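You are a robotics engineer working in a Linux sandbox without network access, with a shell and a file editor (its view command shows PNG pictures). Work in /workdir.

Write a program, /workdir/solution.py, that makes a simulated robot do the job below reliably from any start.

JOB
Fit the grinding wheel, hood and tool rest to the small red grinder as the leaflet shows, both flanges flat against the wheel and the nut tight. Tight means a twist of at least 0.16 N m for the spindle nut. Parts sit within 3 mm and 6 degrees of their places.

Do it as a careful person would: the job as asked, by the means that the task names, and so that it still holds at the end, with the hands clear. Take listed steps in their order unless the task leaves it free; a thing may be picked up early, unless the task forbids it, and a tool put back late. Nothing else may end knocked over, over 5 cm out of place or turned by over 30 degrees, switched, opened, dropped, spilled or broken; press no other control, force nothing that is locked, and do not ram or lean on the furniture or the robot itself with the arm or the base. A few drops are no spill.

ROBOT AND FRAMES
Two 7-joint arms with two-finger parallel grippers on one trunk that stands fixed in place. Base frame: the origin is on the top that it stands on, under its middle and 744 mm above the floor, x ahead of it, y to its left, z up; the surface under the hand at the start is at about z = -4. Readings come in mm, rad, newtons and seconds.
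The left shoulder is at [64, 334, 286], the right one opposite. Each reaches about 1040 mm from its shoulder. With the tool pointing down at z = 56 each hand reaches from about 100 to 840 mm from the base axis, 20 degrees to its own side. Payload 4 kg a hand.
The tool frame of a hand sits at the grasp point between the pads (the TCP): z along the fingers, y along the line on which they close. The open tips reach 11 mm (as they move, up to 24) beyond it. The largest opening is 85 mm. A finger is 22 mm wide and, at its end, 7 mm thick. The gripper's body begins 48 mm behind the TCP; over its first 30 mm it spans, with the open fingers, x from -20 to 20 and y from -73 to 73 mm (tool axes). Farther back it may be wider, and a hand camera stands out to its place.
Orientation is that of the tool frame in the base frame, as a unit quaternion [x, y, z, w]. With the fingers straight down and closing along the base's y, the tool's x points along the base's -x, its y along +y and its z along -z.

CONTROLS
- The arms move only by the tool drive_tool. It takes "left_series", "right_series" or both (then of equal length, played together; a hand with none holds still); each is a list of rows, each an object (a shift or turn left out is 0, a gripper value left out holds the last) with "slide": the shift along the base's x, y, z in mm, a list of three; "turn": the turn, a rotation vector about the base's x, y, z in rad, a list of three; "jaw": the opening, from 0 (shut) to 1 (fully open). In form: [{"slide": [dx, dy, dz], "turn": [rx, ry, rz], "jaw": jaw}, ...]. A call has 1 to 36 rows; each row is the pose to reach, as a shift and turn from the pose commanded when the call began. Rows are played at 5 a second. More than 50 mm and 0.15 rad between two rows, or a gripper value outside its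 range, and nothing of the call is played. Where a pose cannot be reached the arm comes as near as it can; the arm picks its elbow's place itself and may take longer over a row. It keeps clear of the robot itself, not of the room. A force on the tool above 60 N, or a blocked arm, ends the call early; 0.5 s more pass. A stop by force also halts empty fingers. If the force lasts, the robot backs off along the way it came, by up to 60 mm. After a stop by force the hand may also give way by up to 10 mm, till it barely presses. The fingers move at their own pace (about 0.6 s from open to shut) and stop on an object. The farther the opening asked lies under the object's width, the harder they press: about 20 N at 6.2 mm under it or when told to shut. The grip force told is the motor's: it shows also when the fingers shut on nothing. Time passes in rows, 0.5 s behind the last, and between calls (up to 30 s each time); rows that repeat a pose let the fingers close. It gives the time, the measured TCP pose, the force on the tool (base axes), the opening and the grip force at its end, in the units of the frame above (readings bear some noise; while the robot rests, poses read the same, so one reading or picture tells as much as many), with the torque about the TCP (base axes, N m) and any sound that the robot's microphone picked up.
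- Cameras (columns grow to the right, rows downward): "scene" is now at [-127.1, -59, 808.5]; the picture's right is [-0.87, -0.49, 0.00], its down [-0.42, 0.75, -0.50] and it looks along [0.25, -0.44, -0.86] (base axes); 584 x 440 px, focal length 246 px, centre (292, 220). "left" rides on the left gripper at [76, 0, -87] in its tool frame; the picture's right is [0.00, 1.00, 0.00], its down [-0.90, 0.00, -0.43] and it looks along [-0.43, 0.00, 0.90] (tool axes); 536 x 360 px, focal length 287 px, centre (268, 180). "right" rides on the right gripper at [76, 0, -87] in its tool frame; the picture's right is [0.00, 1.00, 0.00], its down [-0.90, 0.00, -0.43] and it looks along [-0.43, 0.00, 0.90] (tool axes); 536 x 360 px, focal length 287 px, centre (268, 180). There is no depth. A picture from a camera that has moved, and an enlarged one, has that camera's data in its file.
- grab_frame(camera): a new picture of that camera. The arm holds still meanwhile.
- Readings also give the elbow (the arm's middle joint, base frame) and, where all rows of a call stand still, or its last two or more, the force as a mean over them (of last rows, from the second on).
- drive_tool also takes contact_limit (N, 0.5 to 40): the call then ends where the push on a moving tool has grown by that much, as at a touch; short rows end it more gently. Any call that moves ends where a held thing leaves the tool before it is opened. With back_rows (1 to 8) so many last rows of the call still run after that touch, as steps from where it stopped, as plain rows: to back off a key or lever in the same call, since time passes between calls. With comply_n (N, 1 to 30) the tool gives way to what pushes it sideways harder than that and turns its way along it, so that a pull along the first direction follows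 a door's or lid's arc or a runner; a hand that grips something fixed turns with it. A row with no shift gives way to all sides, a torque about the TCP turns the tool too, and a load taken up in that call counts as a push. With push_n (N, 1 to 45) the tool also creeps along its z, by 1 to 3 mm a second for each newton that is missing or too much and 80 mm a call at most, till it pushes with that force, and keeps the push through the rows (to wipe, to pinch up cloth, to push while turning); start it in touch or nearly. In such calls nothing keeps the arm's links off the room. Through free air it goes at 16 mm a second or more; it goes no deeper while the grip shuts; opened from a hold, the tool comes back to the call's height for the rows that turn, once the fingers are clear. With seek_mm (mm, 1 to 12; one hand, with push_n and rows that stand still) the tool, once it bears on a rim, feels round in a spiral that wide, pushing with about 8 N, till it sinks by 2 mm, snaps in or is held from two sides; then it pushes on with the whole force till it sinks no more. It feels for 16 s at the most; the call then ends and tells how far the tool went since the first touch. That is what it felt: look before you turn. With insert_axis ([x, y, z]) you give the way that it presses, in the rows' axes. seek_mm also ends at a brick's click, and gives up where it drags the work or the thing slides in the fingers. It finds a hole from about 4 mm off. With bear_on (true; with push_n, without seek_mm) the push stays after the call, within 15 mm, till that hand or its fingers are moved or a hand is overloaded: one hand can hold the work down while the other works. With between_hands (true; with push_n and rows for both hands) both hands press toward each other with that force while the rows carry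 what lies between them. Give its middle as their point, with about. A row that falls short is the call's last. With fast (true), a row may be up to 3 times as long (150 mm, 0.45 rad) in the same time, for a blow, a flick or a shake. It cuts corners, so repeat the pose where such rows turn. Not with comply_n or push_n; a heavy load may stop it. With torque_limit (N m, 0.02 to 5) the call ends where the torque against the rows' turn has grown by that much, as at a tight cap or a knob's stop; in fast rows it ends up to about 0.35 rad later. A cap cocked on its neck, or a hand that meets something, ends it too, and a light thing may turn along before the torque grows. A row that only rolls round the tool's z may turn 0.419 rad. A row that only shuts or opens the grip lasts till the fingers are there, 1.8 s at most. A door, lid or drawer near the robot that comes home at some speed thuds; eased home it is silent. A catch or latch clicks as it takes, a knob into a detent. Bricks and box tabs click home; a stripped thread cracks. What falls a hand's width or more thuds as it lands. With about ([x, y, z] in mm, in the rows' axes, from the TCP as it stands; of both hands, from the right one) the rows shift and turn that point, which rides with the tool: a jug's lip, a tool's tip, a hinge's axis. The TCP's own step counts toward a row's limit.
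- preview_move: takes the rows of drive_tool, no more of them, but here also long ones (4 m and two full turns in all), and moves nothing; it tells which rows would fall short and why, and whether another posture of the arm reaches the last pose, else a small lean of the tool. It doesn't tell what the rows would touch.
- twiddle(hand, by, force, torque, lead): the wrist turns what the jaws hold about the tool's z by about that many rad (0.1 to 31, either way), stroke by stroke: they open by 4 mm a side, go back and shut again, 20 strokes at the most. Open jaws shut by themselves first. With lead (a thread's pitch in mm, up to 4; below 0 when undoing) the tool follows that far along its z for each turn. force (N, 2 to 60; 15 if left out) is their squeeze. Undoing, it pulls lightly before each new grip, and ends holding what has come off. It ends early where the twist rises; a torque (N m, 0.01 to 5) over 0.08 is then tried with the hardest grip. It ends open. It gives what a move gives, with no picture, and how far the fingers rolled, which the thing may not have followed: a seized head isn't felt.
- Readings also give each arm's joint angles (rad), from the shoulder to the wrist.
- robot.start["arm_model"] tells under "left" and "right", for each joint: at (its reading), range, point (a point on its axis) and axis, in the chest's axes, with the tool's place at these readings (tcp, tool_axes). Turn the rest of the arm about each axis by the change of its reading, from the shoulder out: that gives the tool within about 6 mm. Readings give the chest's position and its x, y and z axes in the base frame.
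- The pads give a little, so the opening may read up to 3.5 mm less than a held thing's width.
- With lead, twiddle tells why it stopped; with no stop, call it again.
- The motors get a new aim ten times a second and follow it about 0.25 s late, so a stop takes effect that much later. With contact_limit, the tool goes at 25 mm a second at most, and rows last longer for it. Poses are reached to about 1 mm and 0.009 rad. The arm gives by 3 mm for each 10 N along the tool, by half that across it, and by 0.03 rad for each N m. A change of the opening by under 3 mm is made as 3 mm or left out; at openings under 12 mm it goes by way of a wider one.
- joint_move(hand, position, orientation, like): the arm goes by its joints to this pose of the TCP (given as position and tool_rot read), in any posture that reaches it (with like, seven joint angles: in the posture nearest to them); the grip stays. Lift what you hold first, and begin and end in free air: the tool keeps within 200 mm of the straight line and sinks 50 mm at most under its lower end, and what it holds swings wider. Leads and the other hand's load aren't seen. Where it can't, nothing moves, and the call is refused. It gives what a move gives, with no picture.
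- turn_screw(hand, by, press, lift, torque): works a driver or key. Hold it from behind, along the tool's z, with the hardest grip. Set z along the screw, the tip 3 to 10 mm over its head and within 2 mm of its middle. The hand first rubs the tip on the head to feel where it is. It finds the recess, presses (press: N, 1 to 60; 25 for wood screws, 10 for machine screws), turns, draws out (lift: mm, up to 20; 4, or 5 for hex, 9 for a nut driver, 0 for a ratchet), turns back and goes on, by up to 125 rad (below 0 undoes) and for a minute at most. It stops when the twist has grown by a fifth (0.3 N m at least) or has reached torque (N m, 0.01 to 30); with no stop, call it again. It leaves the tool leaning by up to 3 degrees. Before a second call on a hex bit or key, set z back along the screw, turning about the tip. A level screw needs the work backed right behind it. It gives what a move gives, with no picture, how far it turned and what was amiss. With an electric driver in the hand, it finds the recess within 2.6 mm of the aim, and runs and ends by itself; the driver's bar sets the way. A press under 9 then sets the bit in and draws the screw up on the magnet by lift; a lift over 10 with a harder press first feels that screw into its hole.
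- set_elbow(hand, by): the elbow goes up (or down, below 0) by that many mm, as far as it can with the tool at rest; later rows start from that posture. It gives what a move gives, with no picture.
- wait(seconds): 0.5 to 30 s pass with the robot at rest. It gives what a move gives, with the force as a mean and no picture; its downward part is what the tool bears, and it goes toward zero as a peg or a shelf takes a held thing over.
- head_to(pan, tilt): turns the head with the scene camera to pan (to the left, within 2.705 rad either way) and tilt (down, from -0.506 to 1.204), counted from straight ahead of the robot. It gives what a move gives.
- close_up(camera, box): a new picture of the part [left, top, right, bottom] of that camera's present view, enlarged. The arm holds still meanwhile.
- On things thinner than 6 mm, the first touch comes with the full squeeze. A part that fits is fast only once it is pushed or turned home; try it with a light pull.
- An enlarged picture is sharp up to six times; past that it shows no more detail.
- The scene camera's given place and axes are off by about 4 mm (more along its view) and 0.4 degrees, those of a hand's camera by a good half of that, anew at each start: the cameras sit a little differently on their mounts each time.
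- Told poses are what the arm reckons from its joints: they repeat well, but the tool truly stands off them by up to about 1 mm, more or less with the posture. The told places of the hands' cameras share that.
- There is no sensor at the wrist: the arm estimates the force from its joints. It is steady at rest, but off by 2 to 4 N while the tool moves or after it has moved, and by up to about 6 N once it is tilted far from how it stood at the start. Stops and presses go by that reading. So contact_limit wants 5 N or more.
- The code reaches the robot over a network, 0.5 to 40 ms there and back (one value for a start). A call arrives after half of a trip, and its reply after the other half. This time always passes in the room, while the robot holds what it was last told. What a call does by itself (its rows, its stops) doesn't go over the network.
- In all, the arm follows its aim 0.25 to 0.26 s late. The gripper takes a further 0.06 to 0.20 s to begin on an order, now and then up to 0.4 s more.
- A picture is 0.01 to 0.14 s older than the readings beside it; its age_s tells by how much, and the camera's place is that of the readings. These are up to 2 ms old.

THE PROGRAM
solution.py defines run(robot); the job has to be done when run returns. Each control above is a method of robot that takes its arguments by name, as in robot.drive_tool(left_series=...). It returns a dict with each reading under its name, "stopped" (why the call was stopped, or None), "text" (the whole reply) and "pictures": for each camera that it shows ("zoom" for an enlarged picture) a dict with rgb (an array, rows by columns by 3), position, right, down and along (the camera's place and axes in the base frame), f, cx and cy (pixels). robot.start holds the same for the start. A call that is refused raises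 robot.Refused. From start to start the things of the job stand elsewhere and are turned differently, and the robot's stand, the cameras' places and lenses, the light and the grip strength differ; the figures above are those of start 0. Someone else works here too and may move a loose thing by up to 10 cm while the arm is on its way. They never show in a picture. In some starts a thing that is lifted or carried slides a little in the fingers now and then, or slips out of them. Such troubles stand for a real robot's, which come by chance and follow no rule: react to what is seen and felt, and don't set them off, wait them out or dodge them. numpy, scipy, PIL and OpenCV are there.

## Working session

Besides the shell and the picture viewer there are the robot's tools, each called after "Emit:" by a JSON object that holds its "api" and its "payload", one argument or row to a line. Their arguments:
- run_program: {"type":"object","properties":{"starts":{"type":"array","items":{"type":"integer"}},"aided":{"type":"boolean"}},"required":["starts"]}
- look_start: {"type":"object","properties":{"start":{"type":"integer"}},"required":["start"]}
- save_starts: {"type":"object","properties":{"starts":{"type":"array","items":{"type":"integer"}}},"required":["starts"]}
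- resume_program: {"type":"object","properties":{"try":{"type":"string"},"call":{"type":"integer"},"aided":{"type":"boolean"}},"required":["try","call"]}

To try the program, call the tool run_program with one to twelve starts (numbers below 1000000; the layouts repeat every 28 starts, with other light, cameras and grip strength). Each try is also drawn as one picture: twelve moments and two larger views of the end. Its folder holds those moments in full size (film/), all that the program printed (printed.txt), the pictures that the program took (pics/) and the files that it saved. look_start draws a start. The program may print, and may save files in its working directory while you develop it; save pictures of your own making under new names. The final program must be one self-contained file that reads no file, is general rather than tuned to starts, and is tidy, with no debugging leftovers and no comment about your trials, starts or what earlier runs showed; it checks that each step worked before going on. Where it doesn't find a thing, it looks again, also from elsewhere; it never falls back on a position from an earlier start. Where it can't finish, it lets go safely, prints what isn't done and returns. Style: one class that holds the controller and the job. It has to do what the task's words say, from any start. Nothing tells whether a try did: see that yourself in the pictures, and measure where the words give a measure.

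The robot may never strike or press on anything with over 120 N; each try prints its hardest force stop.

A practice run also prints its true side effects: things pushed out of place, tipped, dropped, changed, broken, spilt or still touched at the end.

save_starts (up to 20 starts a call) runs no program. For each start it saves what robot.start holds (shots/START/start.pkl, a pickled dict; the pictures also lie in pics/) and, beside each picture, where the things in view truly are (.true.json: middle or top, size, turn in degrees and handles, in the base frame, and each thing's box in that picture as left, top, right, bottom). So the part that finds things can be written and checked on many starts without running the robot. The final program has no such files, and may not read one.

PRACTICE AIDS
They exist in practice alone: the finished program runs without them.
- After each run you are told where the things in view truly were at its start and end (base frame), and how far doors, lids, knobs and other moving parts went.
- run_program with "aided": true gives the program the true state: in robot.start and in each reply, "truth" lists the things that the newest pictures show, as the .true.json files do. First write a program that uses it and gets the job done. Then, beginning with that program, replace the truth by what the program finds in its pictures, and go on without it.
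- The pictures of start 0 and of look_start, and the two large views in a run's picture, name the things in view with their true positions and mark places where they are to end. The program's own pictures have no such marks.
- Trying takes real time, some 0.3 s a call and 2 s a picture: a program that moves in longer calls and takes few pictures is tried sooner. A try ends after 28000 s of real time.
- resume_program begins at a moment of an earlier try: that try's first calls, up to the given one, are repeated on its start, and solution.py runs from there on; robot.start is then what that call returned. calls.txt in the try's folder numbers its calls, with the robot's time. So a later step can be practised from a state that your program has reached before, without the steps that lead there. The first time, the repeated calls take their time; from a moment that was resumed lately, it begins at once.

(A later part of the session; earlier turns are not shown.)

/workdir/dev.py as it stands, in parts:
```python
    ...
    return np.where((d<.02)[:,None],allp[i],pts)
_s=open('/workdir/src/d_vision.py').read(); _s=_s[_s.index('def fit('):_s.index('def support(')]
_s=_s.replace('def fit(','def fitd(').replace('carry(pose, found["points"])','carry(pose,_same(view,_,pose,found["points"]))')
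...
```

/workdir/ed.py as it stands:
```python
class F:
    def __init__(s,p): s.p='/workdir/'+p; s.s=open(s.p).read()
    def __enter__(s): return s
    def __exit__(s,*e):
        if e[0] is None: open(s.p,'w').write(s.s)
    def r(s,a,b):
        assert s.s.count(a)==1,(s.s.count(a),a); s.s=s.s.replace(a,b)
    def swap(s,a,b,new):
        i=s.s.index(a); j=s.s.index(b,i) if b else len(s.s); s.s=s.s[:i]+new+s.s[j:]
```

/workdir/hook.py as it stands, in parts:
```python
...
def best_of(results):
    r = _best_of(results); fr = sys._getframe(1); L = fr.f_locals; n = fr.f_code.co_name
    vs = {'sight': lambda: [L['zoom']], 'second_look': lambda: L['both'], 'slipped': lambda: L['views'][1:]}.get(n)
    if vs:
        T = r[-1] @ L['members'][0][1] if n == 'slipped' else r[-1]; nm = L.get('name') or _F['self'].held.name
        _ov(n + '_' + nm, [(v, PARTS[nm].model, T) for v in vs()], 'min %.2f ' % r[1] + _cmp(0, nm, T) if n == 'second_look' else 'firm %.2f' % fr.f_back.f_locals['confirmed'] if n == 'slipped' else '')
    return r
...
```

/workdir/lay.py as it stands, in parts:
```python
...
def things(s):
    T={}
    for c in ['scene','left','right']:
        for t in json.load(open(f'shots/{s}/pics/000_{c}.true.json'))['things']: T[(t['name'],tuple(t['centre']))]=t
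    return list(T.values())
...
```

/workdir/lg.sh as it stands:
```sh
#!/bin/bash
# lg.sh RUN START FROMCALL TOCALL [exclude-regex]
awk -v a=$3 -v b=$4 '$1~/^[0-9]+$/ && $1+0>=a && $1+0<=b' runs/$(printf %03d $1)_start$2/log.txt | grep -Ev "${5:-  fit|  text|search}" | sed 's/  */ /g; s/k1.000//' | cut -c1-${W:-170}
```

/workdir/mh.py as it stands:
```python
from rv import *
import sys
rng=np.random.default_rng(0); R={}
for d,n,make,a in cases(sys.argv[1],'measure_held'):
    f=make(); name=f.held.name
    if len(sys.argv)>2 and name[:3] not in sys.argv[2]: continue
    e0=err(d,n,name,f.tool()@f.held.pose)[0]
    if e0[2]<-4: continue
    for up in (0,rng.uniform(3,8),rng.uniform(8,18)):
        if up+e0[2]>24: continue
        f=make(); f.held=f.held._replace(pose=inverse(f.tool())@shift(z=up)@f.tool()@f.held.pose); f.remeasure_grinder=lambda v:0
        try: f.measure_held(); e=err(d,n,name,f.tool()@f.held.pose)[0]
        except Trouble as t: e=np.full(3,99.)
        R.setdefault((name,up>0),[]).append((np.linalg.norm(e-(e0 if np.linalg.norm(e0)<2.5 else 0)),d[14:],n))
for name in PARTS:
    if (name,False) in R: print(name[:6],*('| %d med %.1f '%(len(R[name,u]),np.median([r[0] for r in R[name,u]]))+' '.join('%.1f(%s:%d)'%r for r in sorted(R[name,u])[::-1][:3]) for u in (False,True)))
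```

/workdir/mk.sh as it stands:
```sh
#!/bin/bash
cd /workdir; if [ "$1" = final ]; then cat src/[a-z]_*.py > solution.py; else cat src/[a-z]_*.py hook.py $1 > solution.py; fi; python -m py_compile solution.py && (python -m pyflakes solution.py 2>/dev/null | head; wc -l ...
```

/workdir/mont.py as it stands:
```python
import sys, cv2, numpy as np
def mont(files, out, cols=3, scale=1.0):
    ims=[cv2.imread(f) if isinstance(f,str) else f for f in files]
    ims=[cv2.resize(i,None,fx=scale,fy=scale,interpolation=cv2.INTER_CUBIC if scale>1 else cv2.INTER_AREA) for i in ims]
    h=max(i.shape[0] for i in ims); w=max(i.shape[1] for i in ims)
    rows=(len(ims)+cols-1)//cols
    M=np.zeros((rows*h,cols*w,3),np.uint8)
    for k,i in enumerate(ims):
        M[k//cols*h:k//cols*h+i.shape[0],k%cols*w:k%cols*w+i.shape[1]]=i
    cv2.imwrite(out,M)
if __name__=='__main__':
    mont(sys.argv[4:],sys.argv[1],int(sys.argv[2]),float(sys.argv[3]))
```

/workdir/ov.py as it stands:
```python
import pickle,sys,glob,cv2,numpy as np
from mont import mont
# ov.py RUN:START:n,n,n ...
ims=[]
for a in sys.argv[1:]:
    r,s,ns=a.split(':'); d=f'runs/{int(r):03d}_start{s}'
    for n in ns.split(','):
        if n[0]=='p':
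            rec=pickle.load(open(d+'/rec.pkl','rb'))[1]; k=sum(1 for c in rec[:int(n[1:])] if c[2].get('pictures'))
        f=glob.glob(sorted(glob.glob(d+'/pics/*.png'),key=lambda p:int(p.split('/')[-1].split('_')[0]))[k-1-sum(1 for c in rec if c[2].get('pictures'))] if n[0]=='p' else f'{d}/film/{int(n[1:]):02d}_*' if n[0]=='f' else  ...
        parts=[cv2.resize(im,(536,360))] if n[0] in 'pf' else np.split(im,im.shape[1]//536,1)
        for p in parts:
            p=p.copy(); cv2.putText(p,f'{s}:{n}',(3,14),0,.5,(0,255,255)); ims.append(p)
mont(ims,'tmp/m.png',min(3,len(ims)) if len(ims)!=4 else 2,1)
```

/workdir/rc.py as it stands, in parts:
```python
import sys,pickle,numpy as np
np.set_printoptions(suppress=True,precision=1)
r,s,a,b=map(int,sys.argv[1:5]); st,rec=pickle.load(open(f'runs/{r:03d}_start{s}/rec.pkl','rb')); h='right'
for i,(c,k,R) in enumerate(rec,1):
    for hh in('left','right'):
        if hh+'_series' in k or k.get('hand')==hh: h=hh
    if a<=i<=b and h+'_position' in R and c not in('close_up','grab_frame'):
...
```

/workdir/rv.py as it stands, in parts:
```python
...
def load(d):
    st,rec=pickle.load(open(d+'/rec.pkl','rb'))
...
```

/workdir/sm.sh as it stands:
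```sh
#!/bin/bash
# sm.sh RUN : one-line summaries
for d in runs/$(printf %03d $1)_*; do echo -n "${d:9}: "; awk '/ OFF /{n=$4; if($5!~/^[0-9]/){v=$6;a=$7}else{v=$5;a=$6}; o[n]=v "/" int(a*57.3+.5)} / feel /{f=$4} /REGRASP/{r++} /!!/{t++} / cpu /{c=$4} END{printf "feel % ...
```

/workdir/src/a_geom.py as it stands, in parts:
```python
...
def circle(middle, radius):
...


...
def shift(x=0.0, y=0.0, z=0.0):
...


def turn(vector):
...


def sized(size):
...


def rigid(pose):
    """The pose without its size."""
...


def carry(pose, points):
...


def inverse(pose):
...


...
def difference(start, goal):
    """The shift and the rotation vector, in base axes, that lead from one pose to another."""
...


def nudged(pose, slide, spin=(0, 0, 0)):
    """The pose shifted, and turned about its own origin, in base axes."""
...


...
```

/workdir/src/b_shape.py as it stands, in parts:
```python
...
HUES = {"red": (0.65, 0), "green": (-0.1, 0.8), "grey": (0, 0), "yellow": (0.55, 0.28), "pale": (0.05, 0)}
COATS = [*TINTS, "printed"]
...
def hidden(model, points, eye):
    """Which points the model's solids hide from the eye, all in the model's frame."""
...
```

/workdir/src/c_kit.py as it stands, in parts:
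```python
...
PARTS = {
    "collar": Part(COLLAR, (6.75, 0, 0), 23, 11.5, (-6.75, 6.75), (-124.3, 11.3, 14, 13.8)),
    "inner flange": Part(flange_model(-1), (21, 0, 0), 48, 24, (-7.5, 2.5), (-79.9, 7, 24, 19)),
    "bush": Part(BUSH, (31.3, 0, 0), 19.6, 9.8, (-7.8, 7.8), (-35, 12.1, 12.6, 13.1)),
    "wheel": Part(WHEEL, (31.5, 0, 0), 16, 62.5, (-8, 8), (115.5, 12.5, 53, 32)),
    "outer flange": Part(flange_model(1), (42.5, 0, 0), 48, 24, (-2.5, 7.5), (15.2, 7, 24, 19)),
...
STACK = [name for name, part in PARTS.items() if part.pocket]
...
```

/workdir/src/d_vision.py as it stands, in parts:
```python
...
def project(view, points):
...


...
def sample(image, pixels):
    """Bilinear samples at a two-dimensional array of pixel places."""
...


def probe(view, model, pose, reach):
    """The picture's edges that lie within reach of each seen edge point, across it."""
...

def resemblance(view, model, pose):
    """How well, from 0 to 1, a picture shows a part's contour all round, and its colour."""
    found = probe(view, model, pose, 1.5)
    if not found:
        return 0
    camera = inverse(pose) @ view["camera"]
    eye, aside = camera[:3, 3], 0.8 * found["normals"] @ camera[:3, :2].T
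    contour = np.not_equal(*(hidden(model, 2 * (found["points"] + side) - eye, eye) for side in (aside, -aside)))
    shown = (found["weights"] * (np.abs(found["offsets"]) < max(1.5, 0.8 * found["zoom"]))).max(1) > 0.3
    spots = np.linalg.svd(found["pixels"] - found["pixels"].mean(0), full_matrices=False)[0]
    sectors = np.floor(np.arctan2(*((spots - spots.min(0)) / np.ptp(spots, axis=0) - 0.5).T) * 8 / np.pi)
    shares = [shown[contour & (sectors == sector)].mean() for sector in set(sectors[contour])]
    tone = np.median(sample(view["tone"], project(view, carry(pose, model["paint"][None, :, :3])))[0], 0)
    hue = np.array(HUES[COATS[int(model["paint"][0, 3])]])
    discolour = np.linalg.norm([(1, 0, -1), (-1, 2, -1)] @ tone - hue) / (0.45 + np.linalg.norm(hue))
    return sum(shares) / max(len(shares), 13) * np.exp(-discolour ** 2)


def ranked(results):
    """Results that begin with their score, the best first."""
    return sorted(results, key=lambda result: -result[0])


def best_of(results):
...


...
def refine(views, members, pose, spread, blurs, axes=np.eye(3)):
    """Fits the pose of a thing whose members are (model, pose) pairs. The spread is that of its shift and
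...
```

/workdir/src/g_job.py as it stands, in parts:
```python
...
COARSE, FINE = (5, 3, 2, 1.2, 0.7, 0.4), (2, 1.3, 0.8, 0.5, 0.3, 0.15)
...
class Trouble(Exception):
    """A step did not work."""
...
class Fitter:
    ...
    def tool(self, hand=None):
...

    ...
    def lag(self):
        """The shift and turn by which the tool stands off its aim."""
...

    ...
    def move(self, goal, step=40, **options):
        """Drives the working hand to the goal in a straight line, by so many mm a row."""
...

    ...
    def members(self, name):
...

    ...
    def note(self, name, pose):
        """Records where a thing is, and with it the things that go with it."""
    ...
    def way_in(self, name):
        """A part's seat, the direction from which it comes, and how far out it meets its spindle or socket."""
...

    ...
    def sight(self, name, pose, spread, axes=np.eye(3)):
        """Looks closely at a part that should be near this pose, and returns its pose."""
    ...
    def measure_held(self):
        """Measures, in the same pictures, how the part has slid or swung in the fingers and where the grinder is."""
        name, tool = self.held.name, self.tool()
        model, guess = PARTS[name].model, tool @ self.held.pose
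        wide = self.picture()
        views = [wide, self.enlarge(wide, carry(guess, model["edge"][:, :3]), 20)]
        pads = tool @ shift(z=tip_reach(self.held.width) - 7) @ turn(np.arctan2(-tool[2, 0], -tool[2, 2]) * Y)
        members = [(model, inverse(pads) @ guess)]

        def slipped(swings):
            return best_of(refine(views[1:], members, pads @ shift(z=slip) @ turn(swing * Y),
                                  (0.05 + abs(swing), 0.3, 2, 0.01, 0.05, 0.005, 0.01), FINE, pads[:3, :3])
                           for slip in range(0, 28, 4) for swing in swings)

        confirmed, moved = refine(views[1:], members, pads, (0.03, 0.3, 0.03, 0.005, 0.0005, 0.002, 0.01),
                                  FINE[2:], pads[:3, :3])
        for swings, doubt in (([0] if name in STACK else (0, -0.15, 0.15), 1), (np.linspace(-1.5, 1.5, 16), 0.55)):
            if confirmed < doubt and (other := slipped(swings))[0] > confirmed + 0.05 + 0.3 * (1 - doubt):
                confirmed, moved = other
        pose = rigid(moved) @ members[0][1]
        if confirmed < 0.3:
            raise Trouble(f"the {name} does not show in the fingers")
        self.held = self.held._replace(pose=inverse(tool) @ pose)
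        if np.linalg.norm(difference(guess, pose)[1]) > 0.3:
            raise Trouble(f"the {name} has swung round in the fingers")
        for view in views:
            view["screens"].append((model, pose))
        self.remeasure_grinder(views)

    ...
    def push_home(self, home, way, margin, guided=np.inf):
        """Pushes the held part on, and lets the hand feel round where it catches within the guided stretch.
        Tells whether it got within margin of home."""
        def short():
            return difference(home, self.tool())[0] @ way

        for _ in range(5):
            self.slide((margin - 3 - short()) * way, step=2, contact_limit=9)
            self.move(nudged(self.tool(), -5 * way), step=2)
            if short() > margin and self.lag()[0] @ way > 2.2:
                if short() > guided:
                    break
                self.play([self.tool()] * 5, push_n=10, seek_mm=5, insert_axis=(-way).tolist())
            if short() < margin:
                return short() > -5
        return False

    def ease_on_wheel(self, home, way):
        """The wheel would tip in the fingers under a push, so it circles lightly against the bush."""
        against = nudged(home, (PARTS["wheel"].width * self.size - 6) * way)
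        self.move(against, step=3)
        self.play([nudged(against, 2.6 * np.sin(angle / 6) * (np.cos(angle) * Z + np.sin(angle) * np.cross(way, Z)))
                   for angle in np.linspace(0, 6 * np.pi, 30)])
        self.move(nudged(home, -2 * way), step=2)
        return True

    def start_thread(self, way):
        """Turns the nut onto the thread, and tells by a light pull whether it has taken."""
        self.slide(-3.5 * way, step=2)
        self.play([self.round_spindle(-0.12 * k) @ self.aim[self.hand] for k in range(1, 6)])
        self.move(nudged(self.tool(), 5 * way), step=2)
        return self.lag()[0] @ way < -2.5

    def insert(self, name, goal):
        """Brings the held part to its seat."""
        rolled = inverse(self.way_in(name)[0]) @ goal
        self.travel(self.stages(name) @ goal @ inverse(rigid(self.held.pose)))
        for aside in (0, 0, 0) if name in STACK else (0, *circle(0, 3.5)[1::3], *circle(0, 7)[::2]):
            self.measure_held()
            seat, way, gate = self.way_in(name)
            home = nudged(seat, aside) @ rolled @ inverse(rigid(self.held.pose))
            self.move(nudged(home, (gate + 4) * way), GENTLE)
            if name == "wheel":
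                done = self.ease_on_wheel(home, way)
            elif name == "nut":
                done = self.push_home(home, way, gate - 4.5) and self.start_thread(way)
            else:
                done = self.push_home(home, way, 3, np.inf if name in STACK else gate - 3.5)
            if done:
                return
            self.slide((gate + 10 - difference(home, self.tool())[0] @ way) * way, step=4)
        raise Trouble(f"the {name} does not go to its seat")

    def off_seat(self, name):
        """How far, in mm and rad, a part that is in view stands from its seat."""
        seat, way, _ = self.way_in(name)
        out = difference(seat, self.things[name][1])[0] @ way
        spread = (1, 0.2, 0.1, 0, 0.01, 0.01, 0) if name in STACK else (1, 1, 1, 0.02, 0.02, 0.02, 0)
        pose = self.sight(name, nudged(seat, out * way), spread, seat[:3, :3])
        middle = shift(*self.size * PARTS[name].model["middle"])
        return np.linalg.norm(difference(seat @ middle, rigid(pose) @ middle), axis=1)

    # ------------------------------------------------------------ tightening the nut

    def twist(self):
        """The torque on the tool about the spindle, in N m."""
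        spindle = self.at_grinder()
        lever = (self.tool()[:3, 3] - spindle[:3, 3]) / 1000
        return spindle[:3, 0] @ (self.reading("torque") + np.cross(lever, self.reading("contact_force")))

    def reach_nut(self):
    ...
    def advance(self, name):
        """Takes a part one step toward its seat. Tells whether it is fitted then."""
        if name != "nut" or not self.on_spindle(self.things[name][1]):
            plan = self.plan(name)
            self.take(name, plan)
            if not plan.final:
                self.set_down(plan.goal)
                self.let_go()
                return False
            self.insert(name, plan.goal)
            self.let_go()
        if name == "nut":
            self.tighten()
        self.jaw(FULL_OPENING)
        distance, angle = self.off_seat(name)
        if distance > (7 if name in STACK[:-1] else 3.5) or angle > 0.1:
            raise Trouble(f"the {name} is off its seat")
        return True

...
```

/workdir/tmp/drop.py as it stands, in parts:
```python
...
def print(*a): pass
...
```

View /workdir/tmp/m.png

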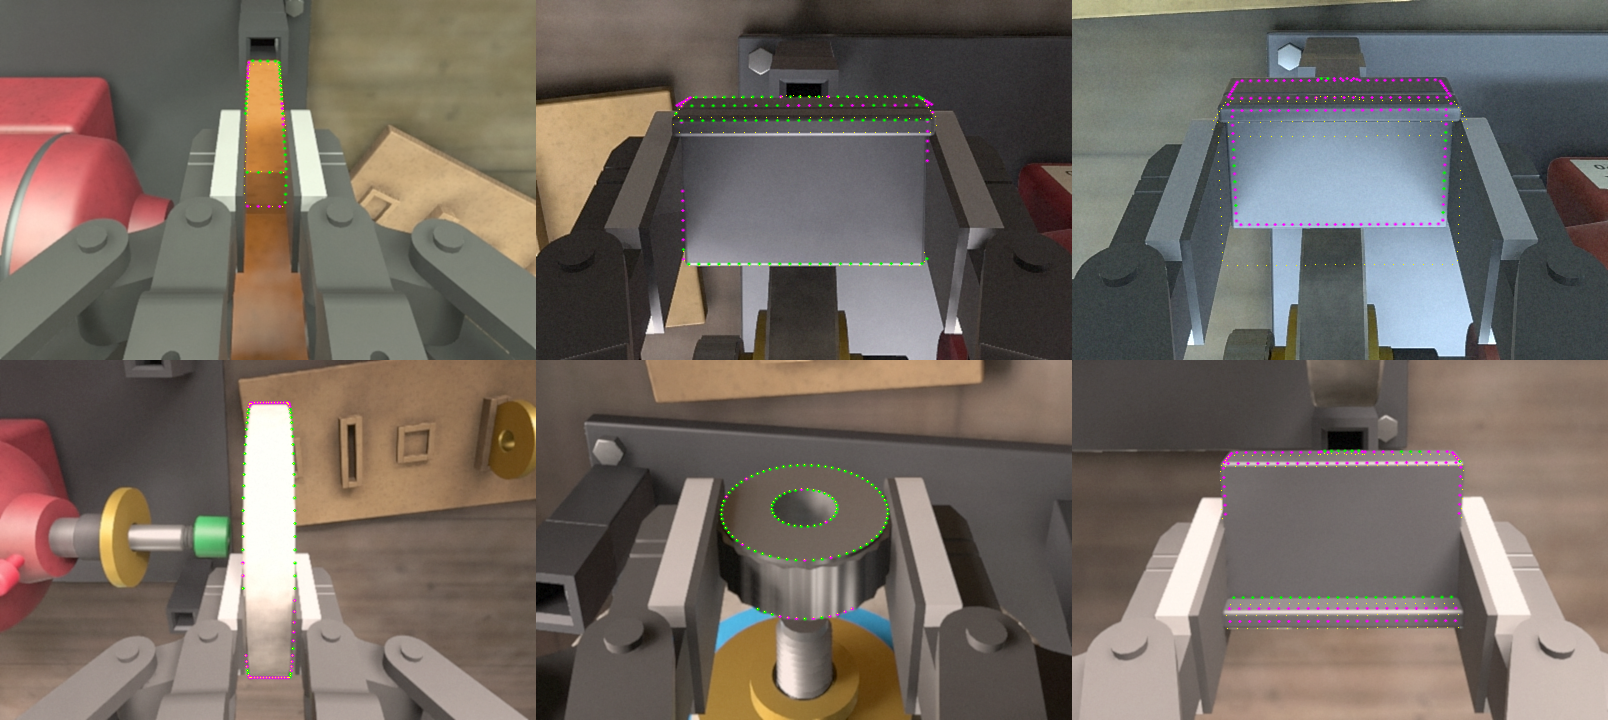

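```bash
cd /workdir && python - <<'E'
from ed import F
with F('src/d_vision.py') as f:
    f.swap('def resemblance(','def ranked(','''def resemblance(view, model, pose):
    """How well, from 0 to 1, a picture shows a part's contour all round, with its colour inside."""
    found = probe(view, model, pose, 1.5)
    if not found:
        return 0
    camera = inverse(pose) @ view["camera"]
    eye, aside = camera[:3, 3], found["normals"] @ camera[:3, :2].T
    inward = sum(side * hidden(model, 2 * (found["points"] + 0.8 * side * aside) - eye, eye) for side in (-1, 1))
    tones = sample(view["tone"], project(view, carry(pose, [found["points"] + 1.5 * inward[:, None] * aside])))[0]
    hue = np.array(HUES[COATS[int(model["paint"][0, 3])]])
    discolour = np.linalg.norm(tones @ [(1, -1), (0, 2), (-1, -1)] - hue, axis=1) / (0.5 + 0.3 * np.linalg.norm(hue))
    edged = (found["weights"] * (np.abs(found["offsets"]) < max(1.5, 0.8 * found["zoom"]))).max(1) > 0.3
    shown = (edged * np.exp(-discolour ** 4))[inward != 0]
    spots = np.linalg.svd(found["pixels"] - found["pixels"].mean(0), full_matrices=False)[0]
    sectors = np.floor(np.arctan2(*((spots - spots.min(0)) / np.ptp(spots, axis=0) - 0.5)[inward != 0].T) * 8 / np.pi)
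    return sum(shown[sectors == sector].mean() for sector in set(sectors)) / max(len(set(sectors)), 13)


''')
with F('src/g_job.py') as f:
    f.swap('        def slipped(swings):','        self.held = self.held._replace(pose=inverse(tool) @ pose)','''        def slipped(slip, swing, give):
            spread = (0.04 + abs(swing), 0.3, 0.03 + 2 * give, 0.007, 0.0005 + 0.05 * give, 0.003, 0.005)
            confirmed, moved = refine(views[1:], members, pads @ shift(z=slip) @ turn(swing * Y), spread, FINE, pads[:3, :3])
            placed = rigid(moved) @ members[0][1]
            return confirmed + resemblance(views[1], model, placed) - give * (0.15 + 0.003 * slip + 0.1 * abs(swing)), placed

        swings = [0] if name in STACK else (0, -0.12, 0.12)
        best = best_of([slipped(0, 0, 0)] + [slipped(slip, swing, 1) for slip in range(0, 28, 4) for swing in swings])
        if best[0] < 0.9:
            best = best_of([best] + [slipped(slip, swing, 1) for slip in (0, 6, 12) for swing in np.linspace(-1.5, 1.5, 16)])
        confirmed, pose = best
        if confirmed < 0.5:
            raise Trouble(f"the {name} does not show in the fingers")
''')
with F('mh.py') as f:
    f.r("rng=","import dev\n_b=dev.best_of; B=[0]\ndef bo(r): r=_b(r); B[0]=r[0]; return r\ndev.best_of=bo\nrng=")
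    f.r("d[14:],n))","d[14:],n,B[0]))"); f.r("'%.1f(%s:%d)'","'%.1f(%s:%d %.2f)'"); f.r("med %.1f '%(len(R[name,u]),","min %.2f med %.1f '%(len(R[name,u]),min(r[3] for r in R[name,u]),")
E
time python mh.py 'runs/029*'
```

```text
collar | 6 min 1.66 med 0.3 0.4(16:94 1.69) 0.4(17:92 1.77) 0.3(18:114 1.79) | 12 min 1.49 med 0.5 0.9(16:94 1.51) 0.9(16:94 1.53) 0.7(15:92 1.55)
inner  | 6 min 1.71 med 0.4 2.8(20:114 1.83) 0.4(18:137 1.71) 0.4(19:116 1.78) | 12 min 1.56 med 0.8 2.6(20:114 1.69) 2.6(20:114 1.67) 0.8(17:115 1.65)
bush | 6 min 1.61 med 0.4 0.9(15:138 1.61) 0.8(17:138 1.74) 0.4(18:160 1.67) | 12 min 1.50 med 0.4 0.9(15:138 1.60) 0.9(15:138 1.57) 0.9(17:138 1.55)
wheel | 9 min 1.46 med 0.6 2.7(20:284 1.51) 2.4(20:241 1.46) 2.4(20:199 1.48) | 18 min 1.32 med 1.2 2.8(20:199 1.32) 2.7(20:241 1.40) 2.6(20:241 1.42)
outer  | 6 min 1.22 med 0.5 2.7(18:208 1.55) 1.1(19:213 1.22) 0.5(16:189 1.70) | 12 min 1.19 med 0.9 2.4(18:208 1.39) 2.4(18:208 1.38) 1.0(19:213 1.19)
nut | 6 min 1.60 med 0.3 3.4(20:374 1.65) 0.4(19:236 1.83) 0.4(18:231 1.73) | 12 min 1.38 med 0.6 3.2(20:374 1.50) 3.2(20:374 1.38) 1.0(17:242 1.53)
hood | 7 min 1.13 med 2.3 4.1(15:424 1.35) 3.7(18:420 1.13) 2.9(19:433 1.62) | 14 min 1.07 med 3.0 6.0(15:424 1.34) 4.6(15:424 1.34) 4.2(17:433 1.43)
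tool r | 10 min 1.26 med 1.2 7.7(19:459 1.26) 2.7(18:452 1.62) 2.5(20:613 1.48) | 19 min 1.25 med 1.2 8.1(19:459 1.25) 3.1(18:452 1.69) 2.8(20:613 1.42)
real	1m30.099s
user	1m29.612s
sys	0m0.631s
```

```bash
cd /workdir && python - <<'E'
from ed import F
with F('src/g_job.py') as f:
    f.r('if best[0] < 0.9:','if best[0] < 1.2:'); f.r('''        if confirmed < 0.5:
            raise Trouble(f"the {name} does not show''','''        if confirmed < 0.6:
            raise Trouble(f"the {name} does not show''')
    f.swap('    def ease_on_wheel','    def start_thread','''    def ease_on_wheel(self, home, way):
        """The wheel would tip in the fingers under a push, so it is tried lightly on the bush, place by place."""
        meeting = PARTS["wheel"].width * self.size
        for across, up, _ in (0 * Z, *circle(0, 1.6)[1::3], *circle(0, 3)[::2]):
            end = nudged(home, across * np.cross(way, Z) + up * Z)
            self.move(nudged(end, (meeting + 3) * way), step=3)
            self.move(nudged(end, (meeting - 6) * way), step=2)
            if self.lag()[0] @ way < 2.4:
                self.move(nudged(self.tool(), difference(self.tool(), home)[0] @ way * way - way), step=2)
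                return True
        return False

''')
    f.r('np.inf if name in STACK else gate - 3.5','np.inf if name in STACK else gate / 2')
    f.r('return short() > -5','return short() > -8')
    f.swap('    def off_seat(self','    # ------------------------------------------------------------ tightening','''    def off_seat(self, name):
        """How far, in mm and rad, a part that is in view stands from its seat."""
        seat, way, _ = self.way_in(name)
        if name in STACK:
            guess = nudged(seat, difference(seat, self.things[name][1])[0] @ way * way)
            spread = (1, 0.2, 0.1, 0, 0.01, 0.01, 0)
        else:
            guess, spread = seat, (0.3, 0.5, 0.5, 0.01, 0.002, 0.01, 0) if name == "hood" else (1, 1, 0, 0, 0, 0.02, 0)
        middle = shift(*self.size * PARTS[name].model["middle"])
        pose = rigid(self.sight(name, guess, spread, seat[:3, :3]))
        return np.linalg.norm(difference(seat @ middle, pose @ middle), axis=1)

''')
    f.r('''        if distance > (7 if name in STACK[:-1] else 3.5) or angle > 0.1:
            raise Trouble(f"the {name} is off its seat")
''','''        if distance > (11 if name in STACK[:-2] else 4.5) or angle > 0.105:
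            raise Trouble(f"the {name} is off its seat")
        self.note(name, self.way_in(name)[0] @ sized(self.size))  # the next ring pushes this one right home
''')
with F('hook.py') as f:
    f.r("'slipped': lambda: L['views'][1:]","'measure_held': lambda: L['views'][1:]")
    f.r("T = r[-1] @ L['members'][0][1] if n == 'slipped' else r[-1];","T = r[-1];")
    f.r("'firm %.2f' % fr.f_back.f_locals['confirmed'] if n == 'slipped' else ''","'score %.2f' % r[0]")
E
./mk.sh; python - < tmp/d.py | awk '{print}' | sort -t' ' -k1,1 | awk '{v=$(NF-3); if(v<0.83||NF<3) print}'
```

```text
1741 solution.pyawk: cmd. line:1: (FILENAME=- FNR=1) fatal: attempt to access field -2
```

```bash
cd /workdir && python - < tmp/d.py > tmp/d.out; awk 'NF>3{v=$(NF-3); if(v<0.83) print}' tmp/d.out
```

```text
bush e0.5 0.99 0.71 027_start12 250 t149/29
nut e1597.3 0.53 0.61 027_start12 526 t90/90
nut e1601.2 0.56 0.55 027_start12 679 t90/90
nut e1719.9 0.75 0.59 027_start12 691 t96/90
tool rest e1.0 1.00 0.67 028_start13 491 t0/0
tool rest e1.2 0.99 0.77 024_start8 63 t0/0
tool rest e3.8 0.94 0.76 024_start3 62 t0/0
wheel e7.8 0.56 0.61 027_start12 365 t97/82
```

Emit:
{"api": "run_program", "payload": {
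  "starts": [21,22,23,24,25,26,27],
  "aided": true
}}

```text
start 21: the program ran to its end; ended at 913 s after 581 calls; force stops 0; side effects: none; picture: runs/030_start21/film.png
truly, at the start (base frame, mm): spacer collar middle [125.0, 1.0, 12.0], turned 27.0 degrees; wheel flange middle [144.0, -36.0, 24.0], turned -153.0 degrees; reducing bush middle [165.0, -77.0, 10.0], turned 27.0 degrees; grinding wheel middle [231.0, -207.0, 61.0], turned 27.0 degrees; wheel flange middle [188.0, -123.0, 24.0], turned 27.0 degrees; tool rest middle [368.0, 430.0, 20.0], turned -74.0 degrees; wheel hood middle [160.0, 532.0, 61.0], turned -71.0 degrees; spindle nut middle [207.0, -160.0, 17.0], turned 27.0 degrees; leaflet middle [604.0, 111.0, 130.0], turned -96.0 degrees; peg holder middle [234.0, 501.0, 8.0], turned -71.0 degrees; burnt clutch shoe middle [425.0, 660.0, 1.0], turned 95.0 degrees; relined clutch shoe middle [281.0, 668.0, 1.0], turned -96.0 degrees; wheel rack middle [180.0, -108.0, 7.0], turned -63.0 degrees; burnt clutch shoe middle [429.0, 738.0, 1.0], turned -92.0 degrees; relined clutch shoe middle [284.0, 743.0, 1.0], turned -87.0 degrees
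truly, at the end (base frame, mm): spacer collar middle [299.0, 154.0, 88.0], turned -2.0 degrees; grinding wheel middle [298.0, 129.0, 88.0], turned -3.0 degrees; wheel flange middle [297.0, 117.0, 88.0], turned 177.0 degrees; tool rest middle [219.0, 132.0, 64.0], turned -92.0 degrees; wheel hood middle [318.0, 129.0, 95.0], turned -92.0 degrees; spindle nut middle [297.0, 105.0, 89.0], turned 178.0 degrees; wheel rack middle [180.0, -108.0, 7.0], turned -63.0 degrees; leaflet middle [604.0, 111.0, 130.0], turned -96.0 degrees
the wheel has slipped
the outer flange has slipped
the outer flange is not where it should be

start 22: the program ran to its end; ended at 774 s after 504 calls; force stops 0; side effects: none; picture: runs/030_start22/film.png
truly, at the start (base frame, mm): wheel flange middle [214.0, -732.0, 26.0], turned 147.0 degrees; grinding wheel middle [113.0, -885.0, 62.0], turned -33.0 degrees; wheel flange middle [163.0, -810.0, 26.0], turned -33.0 degrees; tool rest middle [200.0, -303.0, 22.0], turned 101.0 degrees; wheel hood middle [335.0, -220.0, 62.0], turned -70.0 degrees; spindle nut middle [142.0, -843.0, 20.0], turned -33.0 degrees; leaflet middle [437.0, -608.0, 126.0], turned -95.0 degrees; burnt clutch shoe middle [379.0, -70.0, 5.0], turned -87.0 degrees; burnt clutch shoe middle [385.0, 5.0, 5.0], turned -94.0 degrees; relined clutch shoe middle [235.0, -61.0, 4.0], turned -98.0 degrees; relined clutch shoe middle [391.0, 78.0, 4.0], turned -107.0 degrees; relined clutch shoe middle [240.0, 14.0, 4.0], turned -89.0 degrees; peg holder middle [406.0, -249.0, 11.0], turned -70.0 degrees; knurled nut middle [405.0, 149.0, 1.0], turned -94.0 degrees
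truly, at the end (base frame, mm): spacer collar middle [238.0, -572.0, 88.0], turned -4.0 degrees; wheel flange middle [237.0, -583.0, 88.0], turned 176.0 degrees; grinding wheel middle [237.0, -595.0, 87.0], turned -4.0 degrees; wheel flange middle [236.0, -608.0, 88.0], turned -4.0 degrees; tool rest middle [161.0, -590.0, 64.0], turned -94.0 degrees; wheel hood middle [256.0, -596.0, 94.0], turned -94.0 degrees; spindle nut middle [235.0, -618.0, 88.0], turned -4.0 degrees; leaflet middle [437.0, -608.0, 126.0], turned -95.0 degrees; wheel rack middle [172.0, -796.0, 10.0], turned -123.0 degrees
the nut has slipped

start 23: the program ran to its end; ended at 752 s after 479 calls; force stops 0; side effects: none; picture: runs/030_start23/film.png
truly, at the start (base frame, mm): spacer collar middle [269.0, -480.0, 14.0], turned 0.0 degrees; wheel flange middle [268.0, -520.0, 26.0], turned 180.0 degrees; reducing bush middle [268.0, -565.0, 13.0], turned 0.0 degrees; grinding wheel middle [267.0, -708.0, 63.0], turned 0.0 degrees; wheel flange middle [268.0, -615.0, 26.0], turned 0.0 degrees; tool rest middle [218.0, -100.0, 32.0], turned 49.0 degrees; wheel hood middle [145.0, -42.0, 62.0], turned -86.0 degrees; spindle nut middle [268.0, -655.0, 20.0], turned 0.0 degrees; wheel rack middle [268.0, -599.0, 10.0], turned -90.0 degrees; leaflet middle [528.0, -344.0, 130.0], turned -85.0 degrees; burnt clutch shoe middle [420.0, 104.0, 5.0], turned -89.0 degrees; burnt clutch shoe middle [428.0, 179.0, 5.0], turned -96.0 degrees
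truly, at the end (base frame, mm): spacer collar middle [264.0, -395.0, 89.0], turned -6.0 degrees; wheel flange middle [263.0, -406.0, 89.0], turned 174.0 degrees; grinding wheel middle [262.0, -418.0, 88.0], turned -6.0 degrees; tool rest middle [185.0, -411.0, 65.0], turned -96.0 degrees; wheel hood middle [281.0, -421.0, 96.0], turned -96.0 degrees; spindle nut middle [259.0, -442.0, 89.0], turned -6.0 degrees; leaflet middle [528.0, -344.0, 130.0], turned -85.0 degrees; wheel rack middle [268.0, -599.0, 10.0], turned -90.0 degrees; peg holder middle [206.0, -90.0, 10.0], turned -86.0 degrees

start 24: the program ran to its end; ended at 892 s after 559 calls; force stops 0; side effects: none; picture: runs/030_start24/film.png
truly, at the start (base frame, mm): spacer collar middle [142.0, -730.0, 19.0], turned -4.0 degrees; wheel flange middle [139.0, -771.0, 31.0], turned 176.0 degrees; grinding wheel middle [124.0, -963.0, 68.0], turned -4.0 degrees; wheel flange middle [131.0, -868.0, 31.0], turned -4.0 degrees; tool rest middle [199.0, -263.0, 37.0], turned -128.0 degrees; wheel hood middle [137.0, -158.0, 68.0], turned -74.0 degrees; spindle nut middle [128.0, -909.0, 24.0], turned -4.0 degrees; leaflet middle [418.0, -634.0, 142.0], turned -99.0 degrees; burnt clutch shoe middle [311.0, 8.0, 8.0], turned -93.0 degrees; leaflet middle [521.0, 234.0, 142.0], turned -93.0 degrees; burnt clutch shoe middle [307.0, -67.0, 8.0], turned -86.0 degrees; relined clutch shoe middle [315.0, 82.0, 8.0], turned -106.0 degrees; knurled nut middle [328.0, 153.0, 5.0], turned -93.0 degrees
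truly, at the end (base frame, mm): spacer collar middle [177.0, -575.0, 95.0], turned -3.0 degrees; grinding wheel middle [176.0, -599.0, 94.0], turned -3.0 degrees; tool rest middle [97.0, -595.0, 71.0], turned -93.0 degrees; wheel hood middle [196.0, -600.0, 102.0], turned -93.0 degrees; spindle nut middle [175.0, -623.0, 95.0], turned -3.0 degrees; leaflet middle [418.0, -634.0, 142.0], turned -99.0 degrees; wheel rack middle [133.0, -851.0, 14.0], turned -94.0 degrees

start 25: the program ran to its end; ended at 647 s after 437 calls; force stops 0; side effects: none; picture: runs/030_start25/film.png
truly, at the start (base frame, mm): spacer collar middle [435.0, -714.0, 12.0], turned -18.0 degrees; wheel flange middle [422.0, -754.0, 24.0], turned 162.0 degrees; reducing bush middle [408.0, -800.0, 10.0], turned -18.0 degrees; grinding wheel middle [363.0, -942.0, 63.0], turned -18.0 degrees; wheel flange middle [392.0, -849.0, 24.0], turned -18.0 degrees; tool rest middle [359.0, -262.0, 20.0], turned -61.0 degrees; wheel hood middle [399.0, -150.0, 62.0], turned -93.0 degrees; spindle nut middle [380.0, -890.0, 17.0], turned -18.0 degrees; burnt clutch shoe middle [379.0, -33.0, 1.0], turned -77.0 degrees; burnt clutch shoe middle [371.0, 42.0, 1.0], turned -84.0 degrees
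truly, at the end (base frame, mm): spacer collar middle [330.0, -557.0, 90.0], turned 6.0 degrees; wheel flange middle [331.0, -569.0, 90.0], turned -174.0 degrees; grinding wheel middle [332.0, -582.0, 89.0], turned 6.0 degrees; tool rest middle [252.0, -590.0, 65.0], turned -84.0 degrees; wheel hood middle [353.0, -580.0, 97.0], turned -84.0 degrees; spindle nut middle [335.0, -606.0, 90.0], turned 6.0 degrees; leaflet middle [610.0, -553.0, 133.0], turned -83.0 degrees; wheel rack middle [398.0, -833.0, 7.0], turned -108.0 degrees

start 26: the program ran to its end; ended at 683 s after 457 calls; force stops 0; side effects: none; picture: runs/030_start26/film.png
truly, at the start (base frame, mm): spacer collar middle [235.0, 8.0, 18.0], turned -5.0 degrees; wheel flange middle [231.0, -32.0, 30.0], turned 175.0 degrees; reducing bush middle [227.0, -77.0, 17.0], turned -5.0 degrees; grinding wheel middle [214.0, -219.0, 67.0], turned -5.0 degrees; wheel flange middle [223.0, -126.0, 30.0], turned -5.0 degrees; tool rest middle [261.0, 415.0, 26.0], turned 12.0 degrees; spindle nut middle [219.0, -167.0, 23.0], turned -5.0 degrees; leaflet middle [526.0, 50.0, 122.0], turned -87.0 degrees; peg holder middle [249.0, 536.0, 14.0], turned -60.0 degrees; burnt clutch shoe middle [362.0, 670.0, 8.0], turned -86.0 degrees; wheel rack middle [224.0, -110.0, 13.0], turned -95.0 degrees; burnt clutch shoe middle [367.0, 745.0, 8.0], turned -93.0 degrees
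truly, at the end (base frame, mm): spacer collar middle [230.0, 164.0, 93.0], turned -3.0 degrees; grinding wheel middle [229.0, 141.0, 92.0], turned -3.0 degrees; wheel flange middle [228.0, 128.0, 93.0], turned -3.0 degrees; tool rest middle [152.0, 145.0, 69.0], turned -93.0 degrees; wheel hood middle [249.0, 140.0, 100.0], turned -93.0 degrees; spindle nut middle [228.0, 117.0, 93.0], turned 177.0 degrees; leaflet middle [526.0, 50.0, 122.0], turned -87.0 degrees; wheel rack middle [224.0, -110.0, 13.0], turned -95.0 degrees

start 27: the program ran to its end; ended at 878 s after 568 calls; force stops 0; side effects: none; picture: runs/030_start27/film.png
truly, at the start (base frame, mm): spacer collar middle [247.0, -565.0, 15.0], turned -22.0 degrees; wheel flange middle [231.0, -602.0, 27.0], turned 158.0 degrees; reducing bush middle [214.0, -644.0, 13.0], turned -22.0 degrees; grinding wheel middle [160.0, -776.0, 63.0], turned -22.0 degrees; wheel flange middle [195.0, -690.0, 27.0], turned -22.0 degrees; tool rest middle [214.0, -108.0, 10.0], turned 44.0 degrees; wheel hood middle [196.0, -41.0, 63.0], turned -70.0 degrees; spindle nut middle [180.0, -727.0, 20.0], turned -22.0 degrees; wheel rack middle [202.0, -675.0, 10.0], turned -112.0 degrees; burnt clutch shoe middle [365.0, 122.0, 4.0], turned -79.0 degrees; peg holder middle [269.0, -70.0, 11.0], turned -70.0 degrees; burnt clutch shoe middle [360.0, 197.0, 4.0], turned -86.0 degrees
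truly, at the end (base frame, mm): spacer collar middle [297.0, -397.0, 89.0], turned 4.0 degrees; wheel flange middle [298.0, -408.0, 89.0], turned -176.0 degrees; grinding wheel middle [299.0, -420.0, 89.0], turned 4.0 degrees; wheel flange middle [300.0, -433.0, 89.0], turned 4.0 degrees; tool rest middle [222.0, -426.0, 65.0], turned -86.0 degrees; wheel hood middle [319.0, -419.0, 96.0], turned -86.0 degrees; spindle nut middle [301.0, -444.0, 90.0], turned 4.0 degrees; leaflet middle [541.0, -456.0, 121.0], turned -75.0 degrees; wheel rack middle [202.0, -675.0, 10.0], turned -112.0 degrees
```

```bash
cd /workdir && ./sm.sh 30; grep -E "sight_outer|!!" runs/030_start21/log.txt | sed 's/  */ /g' | cut -c1-100; n=$(grep sight_outer runs/030_start21/log.txt | tail -1 | awk '{print $4}'); python ov.py 30:21:$n,p581
```

```text
start21: feel -0.8 inn 0.8/0 nut 0.5/0 whe 1.3/0 bus 0.6/1 hoo 1.3/2 out 0.4/0 too 2.0/0 col 1.1/0 regr 3 tr 4 cpu 132
   n39 9:36 9:41 4:8 5:19 6:13 3:42 4:-1 5:27 6:35 7:9
start22: feel 0.4 inn 0.7/0 nut 0.5/0 whe 1.4/0 bus 0.6/0 hoo 0.9/2 out 0.7/0 too 0.4/1 col 0.3/1 regr 0 tr 1 cpu 77
   n44 9:0 9:25 9:10 9:35 5:36 3:0 4:31 5:40 6:3 7:13
start23: feel 0.6 inn 0.6/0 nut 0.3/1 whe 1.0/0 bus 1.5/0 hoo 2.1/1 out 0.6/0 too 1.4/0 col 1.3/0 regr 0 tr 0 cpu 64
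   n47 9:10 9:14 9:13 9:21 9:8 3:22 4:47 5:20 6:4 7:42
start24: feel -0.2 inn 0.3/0 nut 0.8/0 whe 1.1/0 bus 0.8/0 hoo 1.3/1 out 1.4/0 too 0.4/0 col 0.7/0 regr 1 tr 0 cpu 81
   n57 3:19 4:23 5:20 6:3 7:40 3:20 4:43 5:18 6:6 7:70
start25: feel -1.2 inn 0.3/0 nut 0.9/0 whe 1.7/0 bus 0.6/0 hoo 0.4/2 out 0.6/0 too 1.2/0 col 0.6/1 regr 0 tr 0 cpu 70
   n37 5:-15 9:32 4:20 5:8 6:62 3:17 4:35 5:-4 6:63 7:38
start26: feel -0.8 inn 0.3/0 nut 0.3/0 whe 1.1/0 bus 0.4/0 hoo 2.1/1 out 0.2/0 too 1.2/0 col 0.9/1 regr 0 tr 0 cpu 67
   n40 9:20 9:40 4:25 5:31 6:7 3:10 4:-7 5:75 6:25 7:17
start27: feel -0.4 inn 0.4/0 nut 0.5/1 whe 0.7/0 bus 1.2/0 hoo 1.2/1 out 1.1/0 too 0.7/0 col 0.5/0 regr 0 tr 0 cpu 64
   n68 6:1 7:15 9:-13 9:24 9:37 3:23 4:19 5:-16 6:32 7:26
 62 98 !! call joint_move was refused: it found no way there; nothing moved
 178 283 !! travel the wheel has slipped
 240 390 fit 70 sight_outer flange share 0.77 213 [ 186.6 -119.4 23.5] y-62.9 t0.0 k0.977 f1423 scor
 242 391 fit 71 sight_outer flange share 0.78 210 [ 186.2 -119.2 23.5] y-62.9 t0.0 k0.980 f974 score
 253 407 !! push_home the outer flange has slipped
 271 435 fit 77 sight_outer flange share 0.83 152 [298.2 47.7 -0.5] y28.1 t90.3 k0.971 f1243 score 0
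 273 436 fit 78 sight_outer flange share 0.04 146 [298.7 48.9 -0.6] y29.0 t90.4 k0.971 f844 score 0.
 273 436 !! sight the outer flange is not where it should be
 291 462 fit 83 sight_outer flange share 0.79 152 [251. -26.5 -0.5] y165.0 t90.2 k0.971 f1243 score 
 293 464 fit 84 sight_outer flange share 0.77 145 [251.3 -26.7 -0.5] y179.9 t90.3 k0.971 f839 score 
 309 503 fit 85 sight_outer flange share 0.73 236 [264.6 23.2 15.3] y179.6 t8.6 k0.971 f1433 score 0
 311 505 fit 86 sight_outer flange share 0.76 233 [264.8 23. 15. ] y179.5 t8.6 k0.971 f979 score 0.7
 328 532 fit 88 sight_outer flange share 0.76 202 [297.8 119.5 88.6] y-92.4 t0.1 k0.971 f1018 score 
```

View /workdir/tmp/m.png

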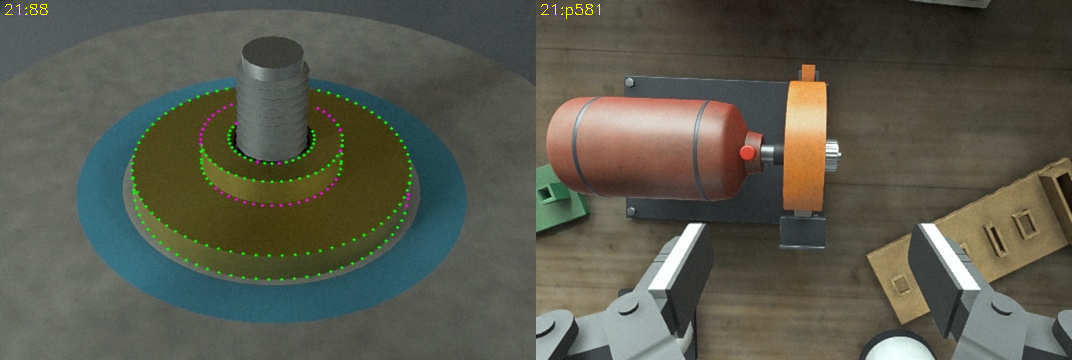

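```bash
cd /workdir && W=190 ./lg.sh 30 21 236 253 '  text|search|close_|travel|jm|sight|note|OFF'; python rc.py 30 21 244 254 | cut -c1-140; python ev.py 30 21 | grep -i "flange" | awk '$2>244 && $2<256' | cut -c1-120; grep TWISTS runs/030_start27/log.txt | cut -c150-; grep "OFF nut" runs/030_start27/log.txt | awk '{printf "%s ",$5}'
```

```text
 236 385 PLAN outer flange left final w47 c1.0 tips [ 9.4 0. -7.8] z [-0.2 -0. -1. ] x [ 1. 0. -0.2] tilts 11 11
 251 404 fit 72 measure_held_outer flange share 0.69 224 [294.3 79.3 88.5] y-92.2 t0.3 k0.980 f586 score 1.68
 251 404 held outer flange [-10.5 0.2 15.4] ERR [ 0.2 0.8 -0.5] true [294.0, 76.0, 89.0] yaw -2.0 tilt 90 G [299.3 160.8 88.5] y-92.3 t0.0 k0.971
 253 407 !! push_home the outer flange has slipped
244 drive 2  t394.0 [ 192.4 -130.9   36.1] F [-0.7 -0.2  0.3] w 57.2 g 0.0 
245 drive 1 0.0 t395.6 [ 192.5 -131.    36.5] F [-0.8 -0.1  0.3] w 46.3 g 33.0 
246 drive 5  t397.1 [ 192.1 -130.8   68.8] F [-0.9 -0.7 -1.3] w 46.3 g 32.6 
247 drive 5  t399.0 [ 192.1 -131.1  127.3] F [-0.2 -0.3 -1.1] w 46.3 g 32.2 
248 drive 17  t402.9 [294.6  66.9 126.4] F [-0.6  0.1 -0.6] w 46.3 g 33.1 
249 drive 2  t403.8 [294.1  66.  101.6] F [0.2 0.1 0.1] w 46.3 g 32.7 
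252 drive 1  t405.2 [296.1  76.1 101.5] F [ 0.1  0.3 -0.7] w 46.3 g 32.4 
253 drive 16  t406.9 [296.3  88.5 101.8] F [-0.2  0.7 -0.4] w 26.0 g 2.5 ['stopped in row 8 (left hand): the held thing left the tool; the c
254 drive 1  t407.7 [296.3  88.6 101.9] F [ 0.1  0.9 -0.5] w 11.2 g 32.9 
9:8 9:0 9:-2 9:2 9:-4 9:1 9:-4 3:2 4:6 5:3 6:31 7:49 9:0 9:11 9:16 9:-17 9:-23 9:2 3:43 4:20 5:2 6:21 7:19 9:4 9:11 9:2 3:25 4:43 5:-15 6:1 7:15 9:-13 9:24 9:37 3:23 4:19 5:-16 6:32 7:26
11.2 10.9 9.7 8.4 8.1 7.0 6.0 5.3 5.1 4.0 2.9 0.7 1.4 1.2 0.9 1.0 1.1 0.8 1.0 1.0 1.3 0.5 
```

```bash
cd /workdir && cat > tr.py <<'E'
import pickle,sys
r,s,a,b=map(int,sys.argv[1:5]); st,rec=pickle.load(open(f'runs/{r:03d}_start{s}/rec.pkl','rb')); last=None
for i in range(a,b+1):
    v=[([int(x) for x in t['centre']],int(t['yaw']),t['tilt']) for t in rec[i-1][2].get('truth',[]) if sys.argv[5] in t['name']]
    if v!=last: print(i,*v)
    last=v
E
python tr.py 30 21 252 262 flange; python rc.py 30 21 255 258 | cut -c1-100; python tr.py 30 21 174 182 "grinding"; W=190 ./lg.sh 30 21 178 235 '  text|search|close_|travel|jm|sight|fit|held'
```

```text
252 ([299, 142, 88], 177, 90) ([296, 86, 89], -2, 89)
253 ([299, 142, 88], 177, 90) ([299, 48, -4], -1, 180)
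255 drive 1 0.24941176470588233 t408.6 [296.2  88.6 101.8] F [-0.2  0.7 -0.5] w 20.8 g 0.0 
256 drive 5  t410.1 [296.   79.7 145.9] F [ 0.8  0.4 -0.2] w 20.8 g 0.1 
257 drive 1  t411.0 [296.   79.8 145.8] F [ 0.8  0.4 -0.1] w 20.8 g 0.0 
258 drive 7 1.0 t412.9 [297.4 140.6 354.7] F [-0.6  0.4  0.2] w 85.3 g 0.0 
174 ([231, -207, 61], 27, 90)
175 ([231, -207, 62], 27, 90)
176 ([232, -207, 93], 27, 89)
177 ([231, -207, 124], 27, 89)
178 ([247, 2, 5], 40, 6)
179 ([247, 2, 4], 40, 5)
 193 303 note wheel [246.9 2.3 4.8] y-155.1 t92.8 k0.971 ERR [-0.1 0.3 0.8] true [247.0, 2.0, 4.0] yaw 40.0 tilt 5
 193 303 PLAN wheel left REGRASP [ 372. -104.9 51.9] y90.0 t0.0  w51 c2.0 tips [ 10.4 -35. -7.9] z [-0.7 -0. -0.7] x [ 0.7 0. -0.7] tilts 39 46
 211 341 PLAN wheel left final w16 c0.0 tips [ 0. 0. 29.1] z [ 0. -0. -1.] x [0. 1. 0.] tilts 0 0
 231 380 push True [ 0.5 0. -0.2] F [ 4. 0.1 -3.7] ERR [-0.1 1. 0.4] true [297.0, 129.0, 88.0] yaw -5.0 tilt 90
```

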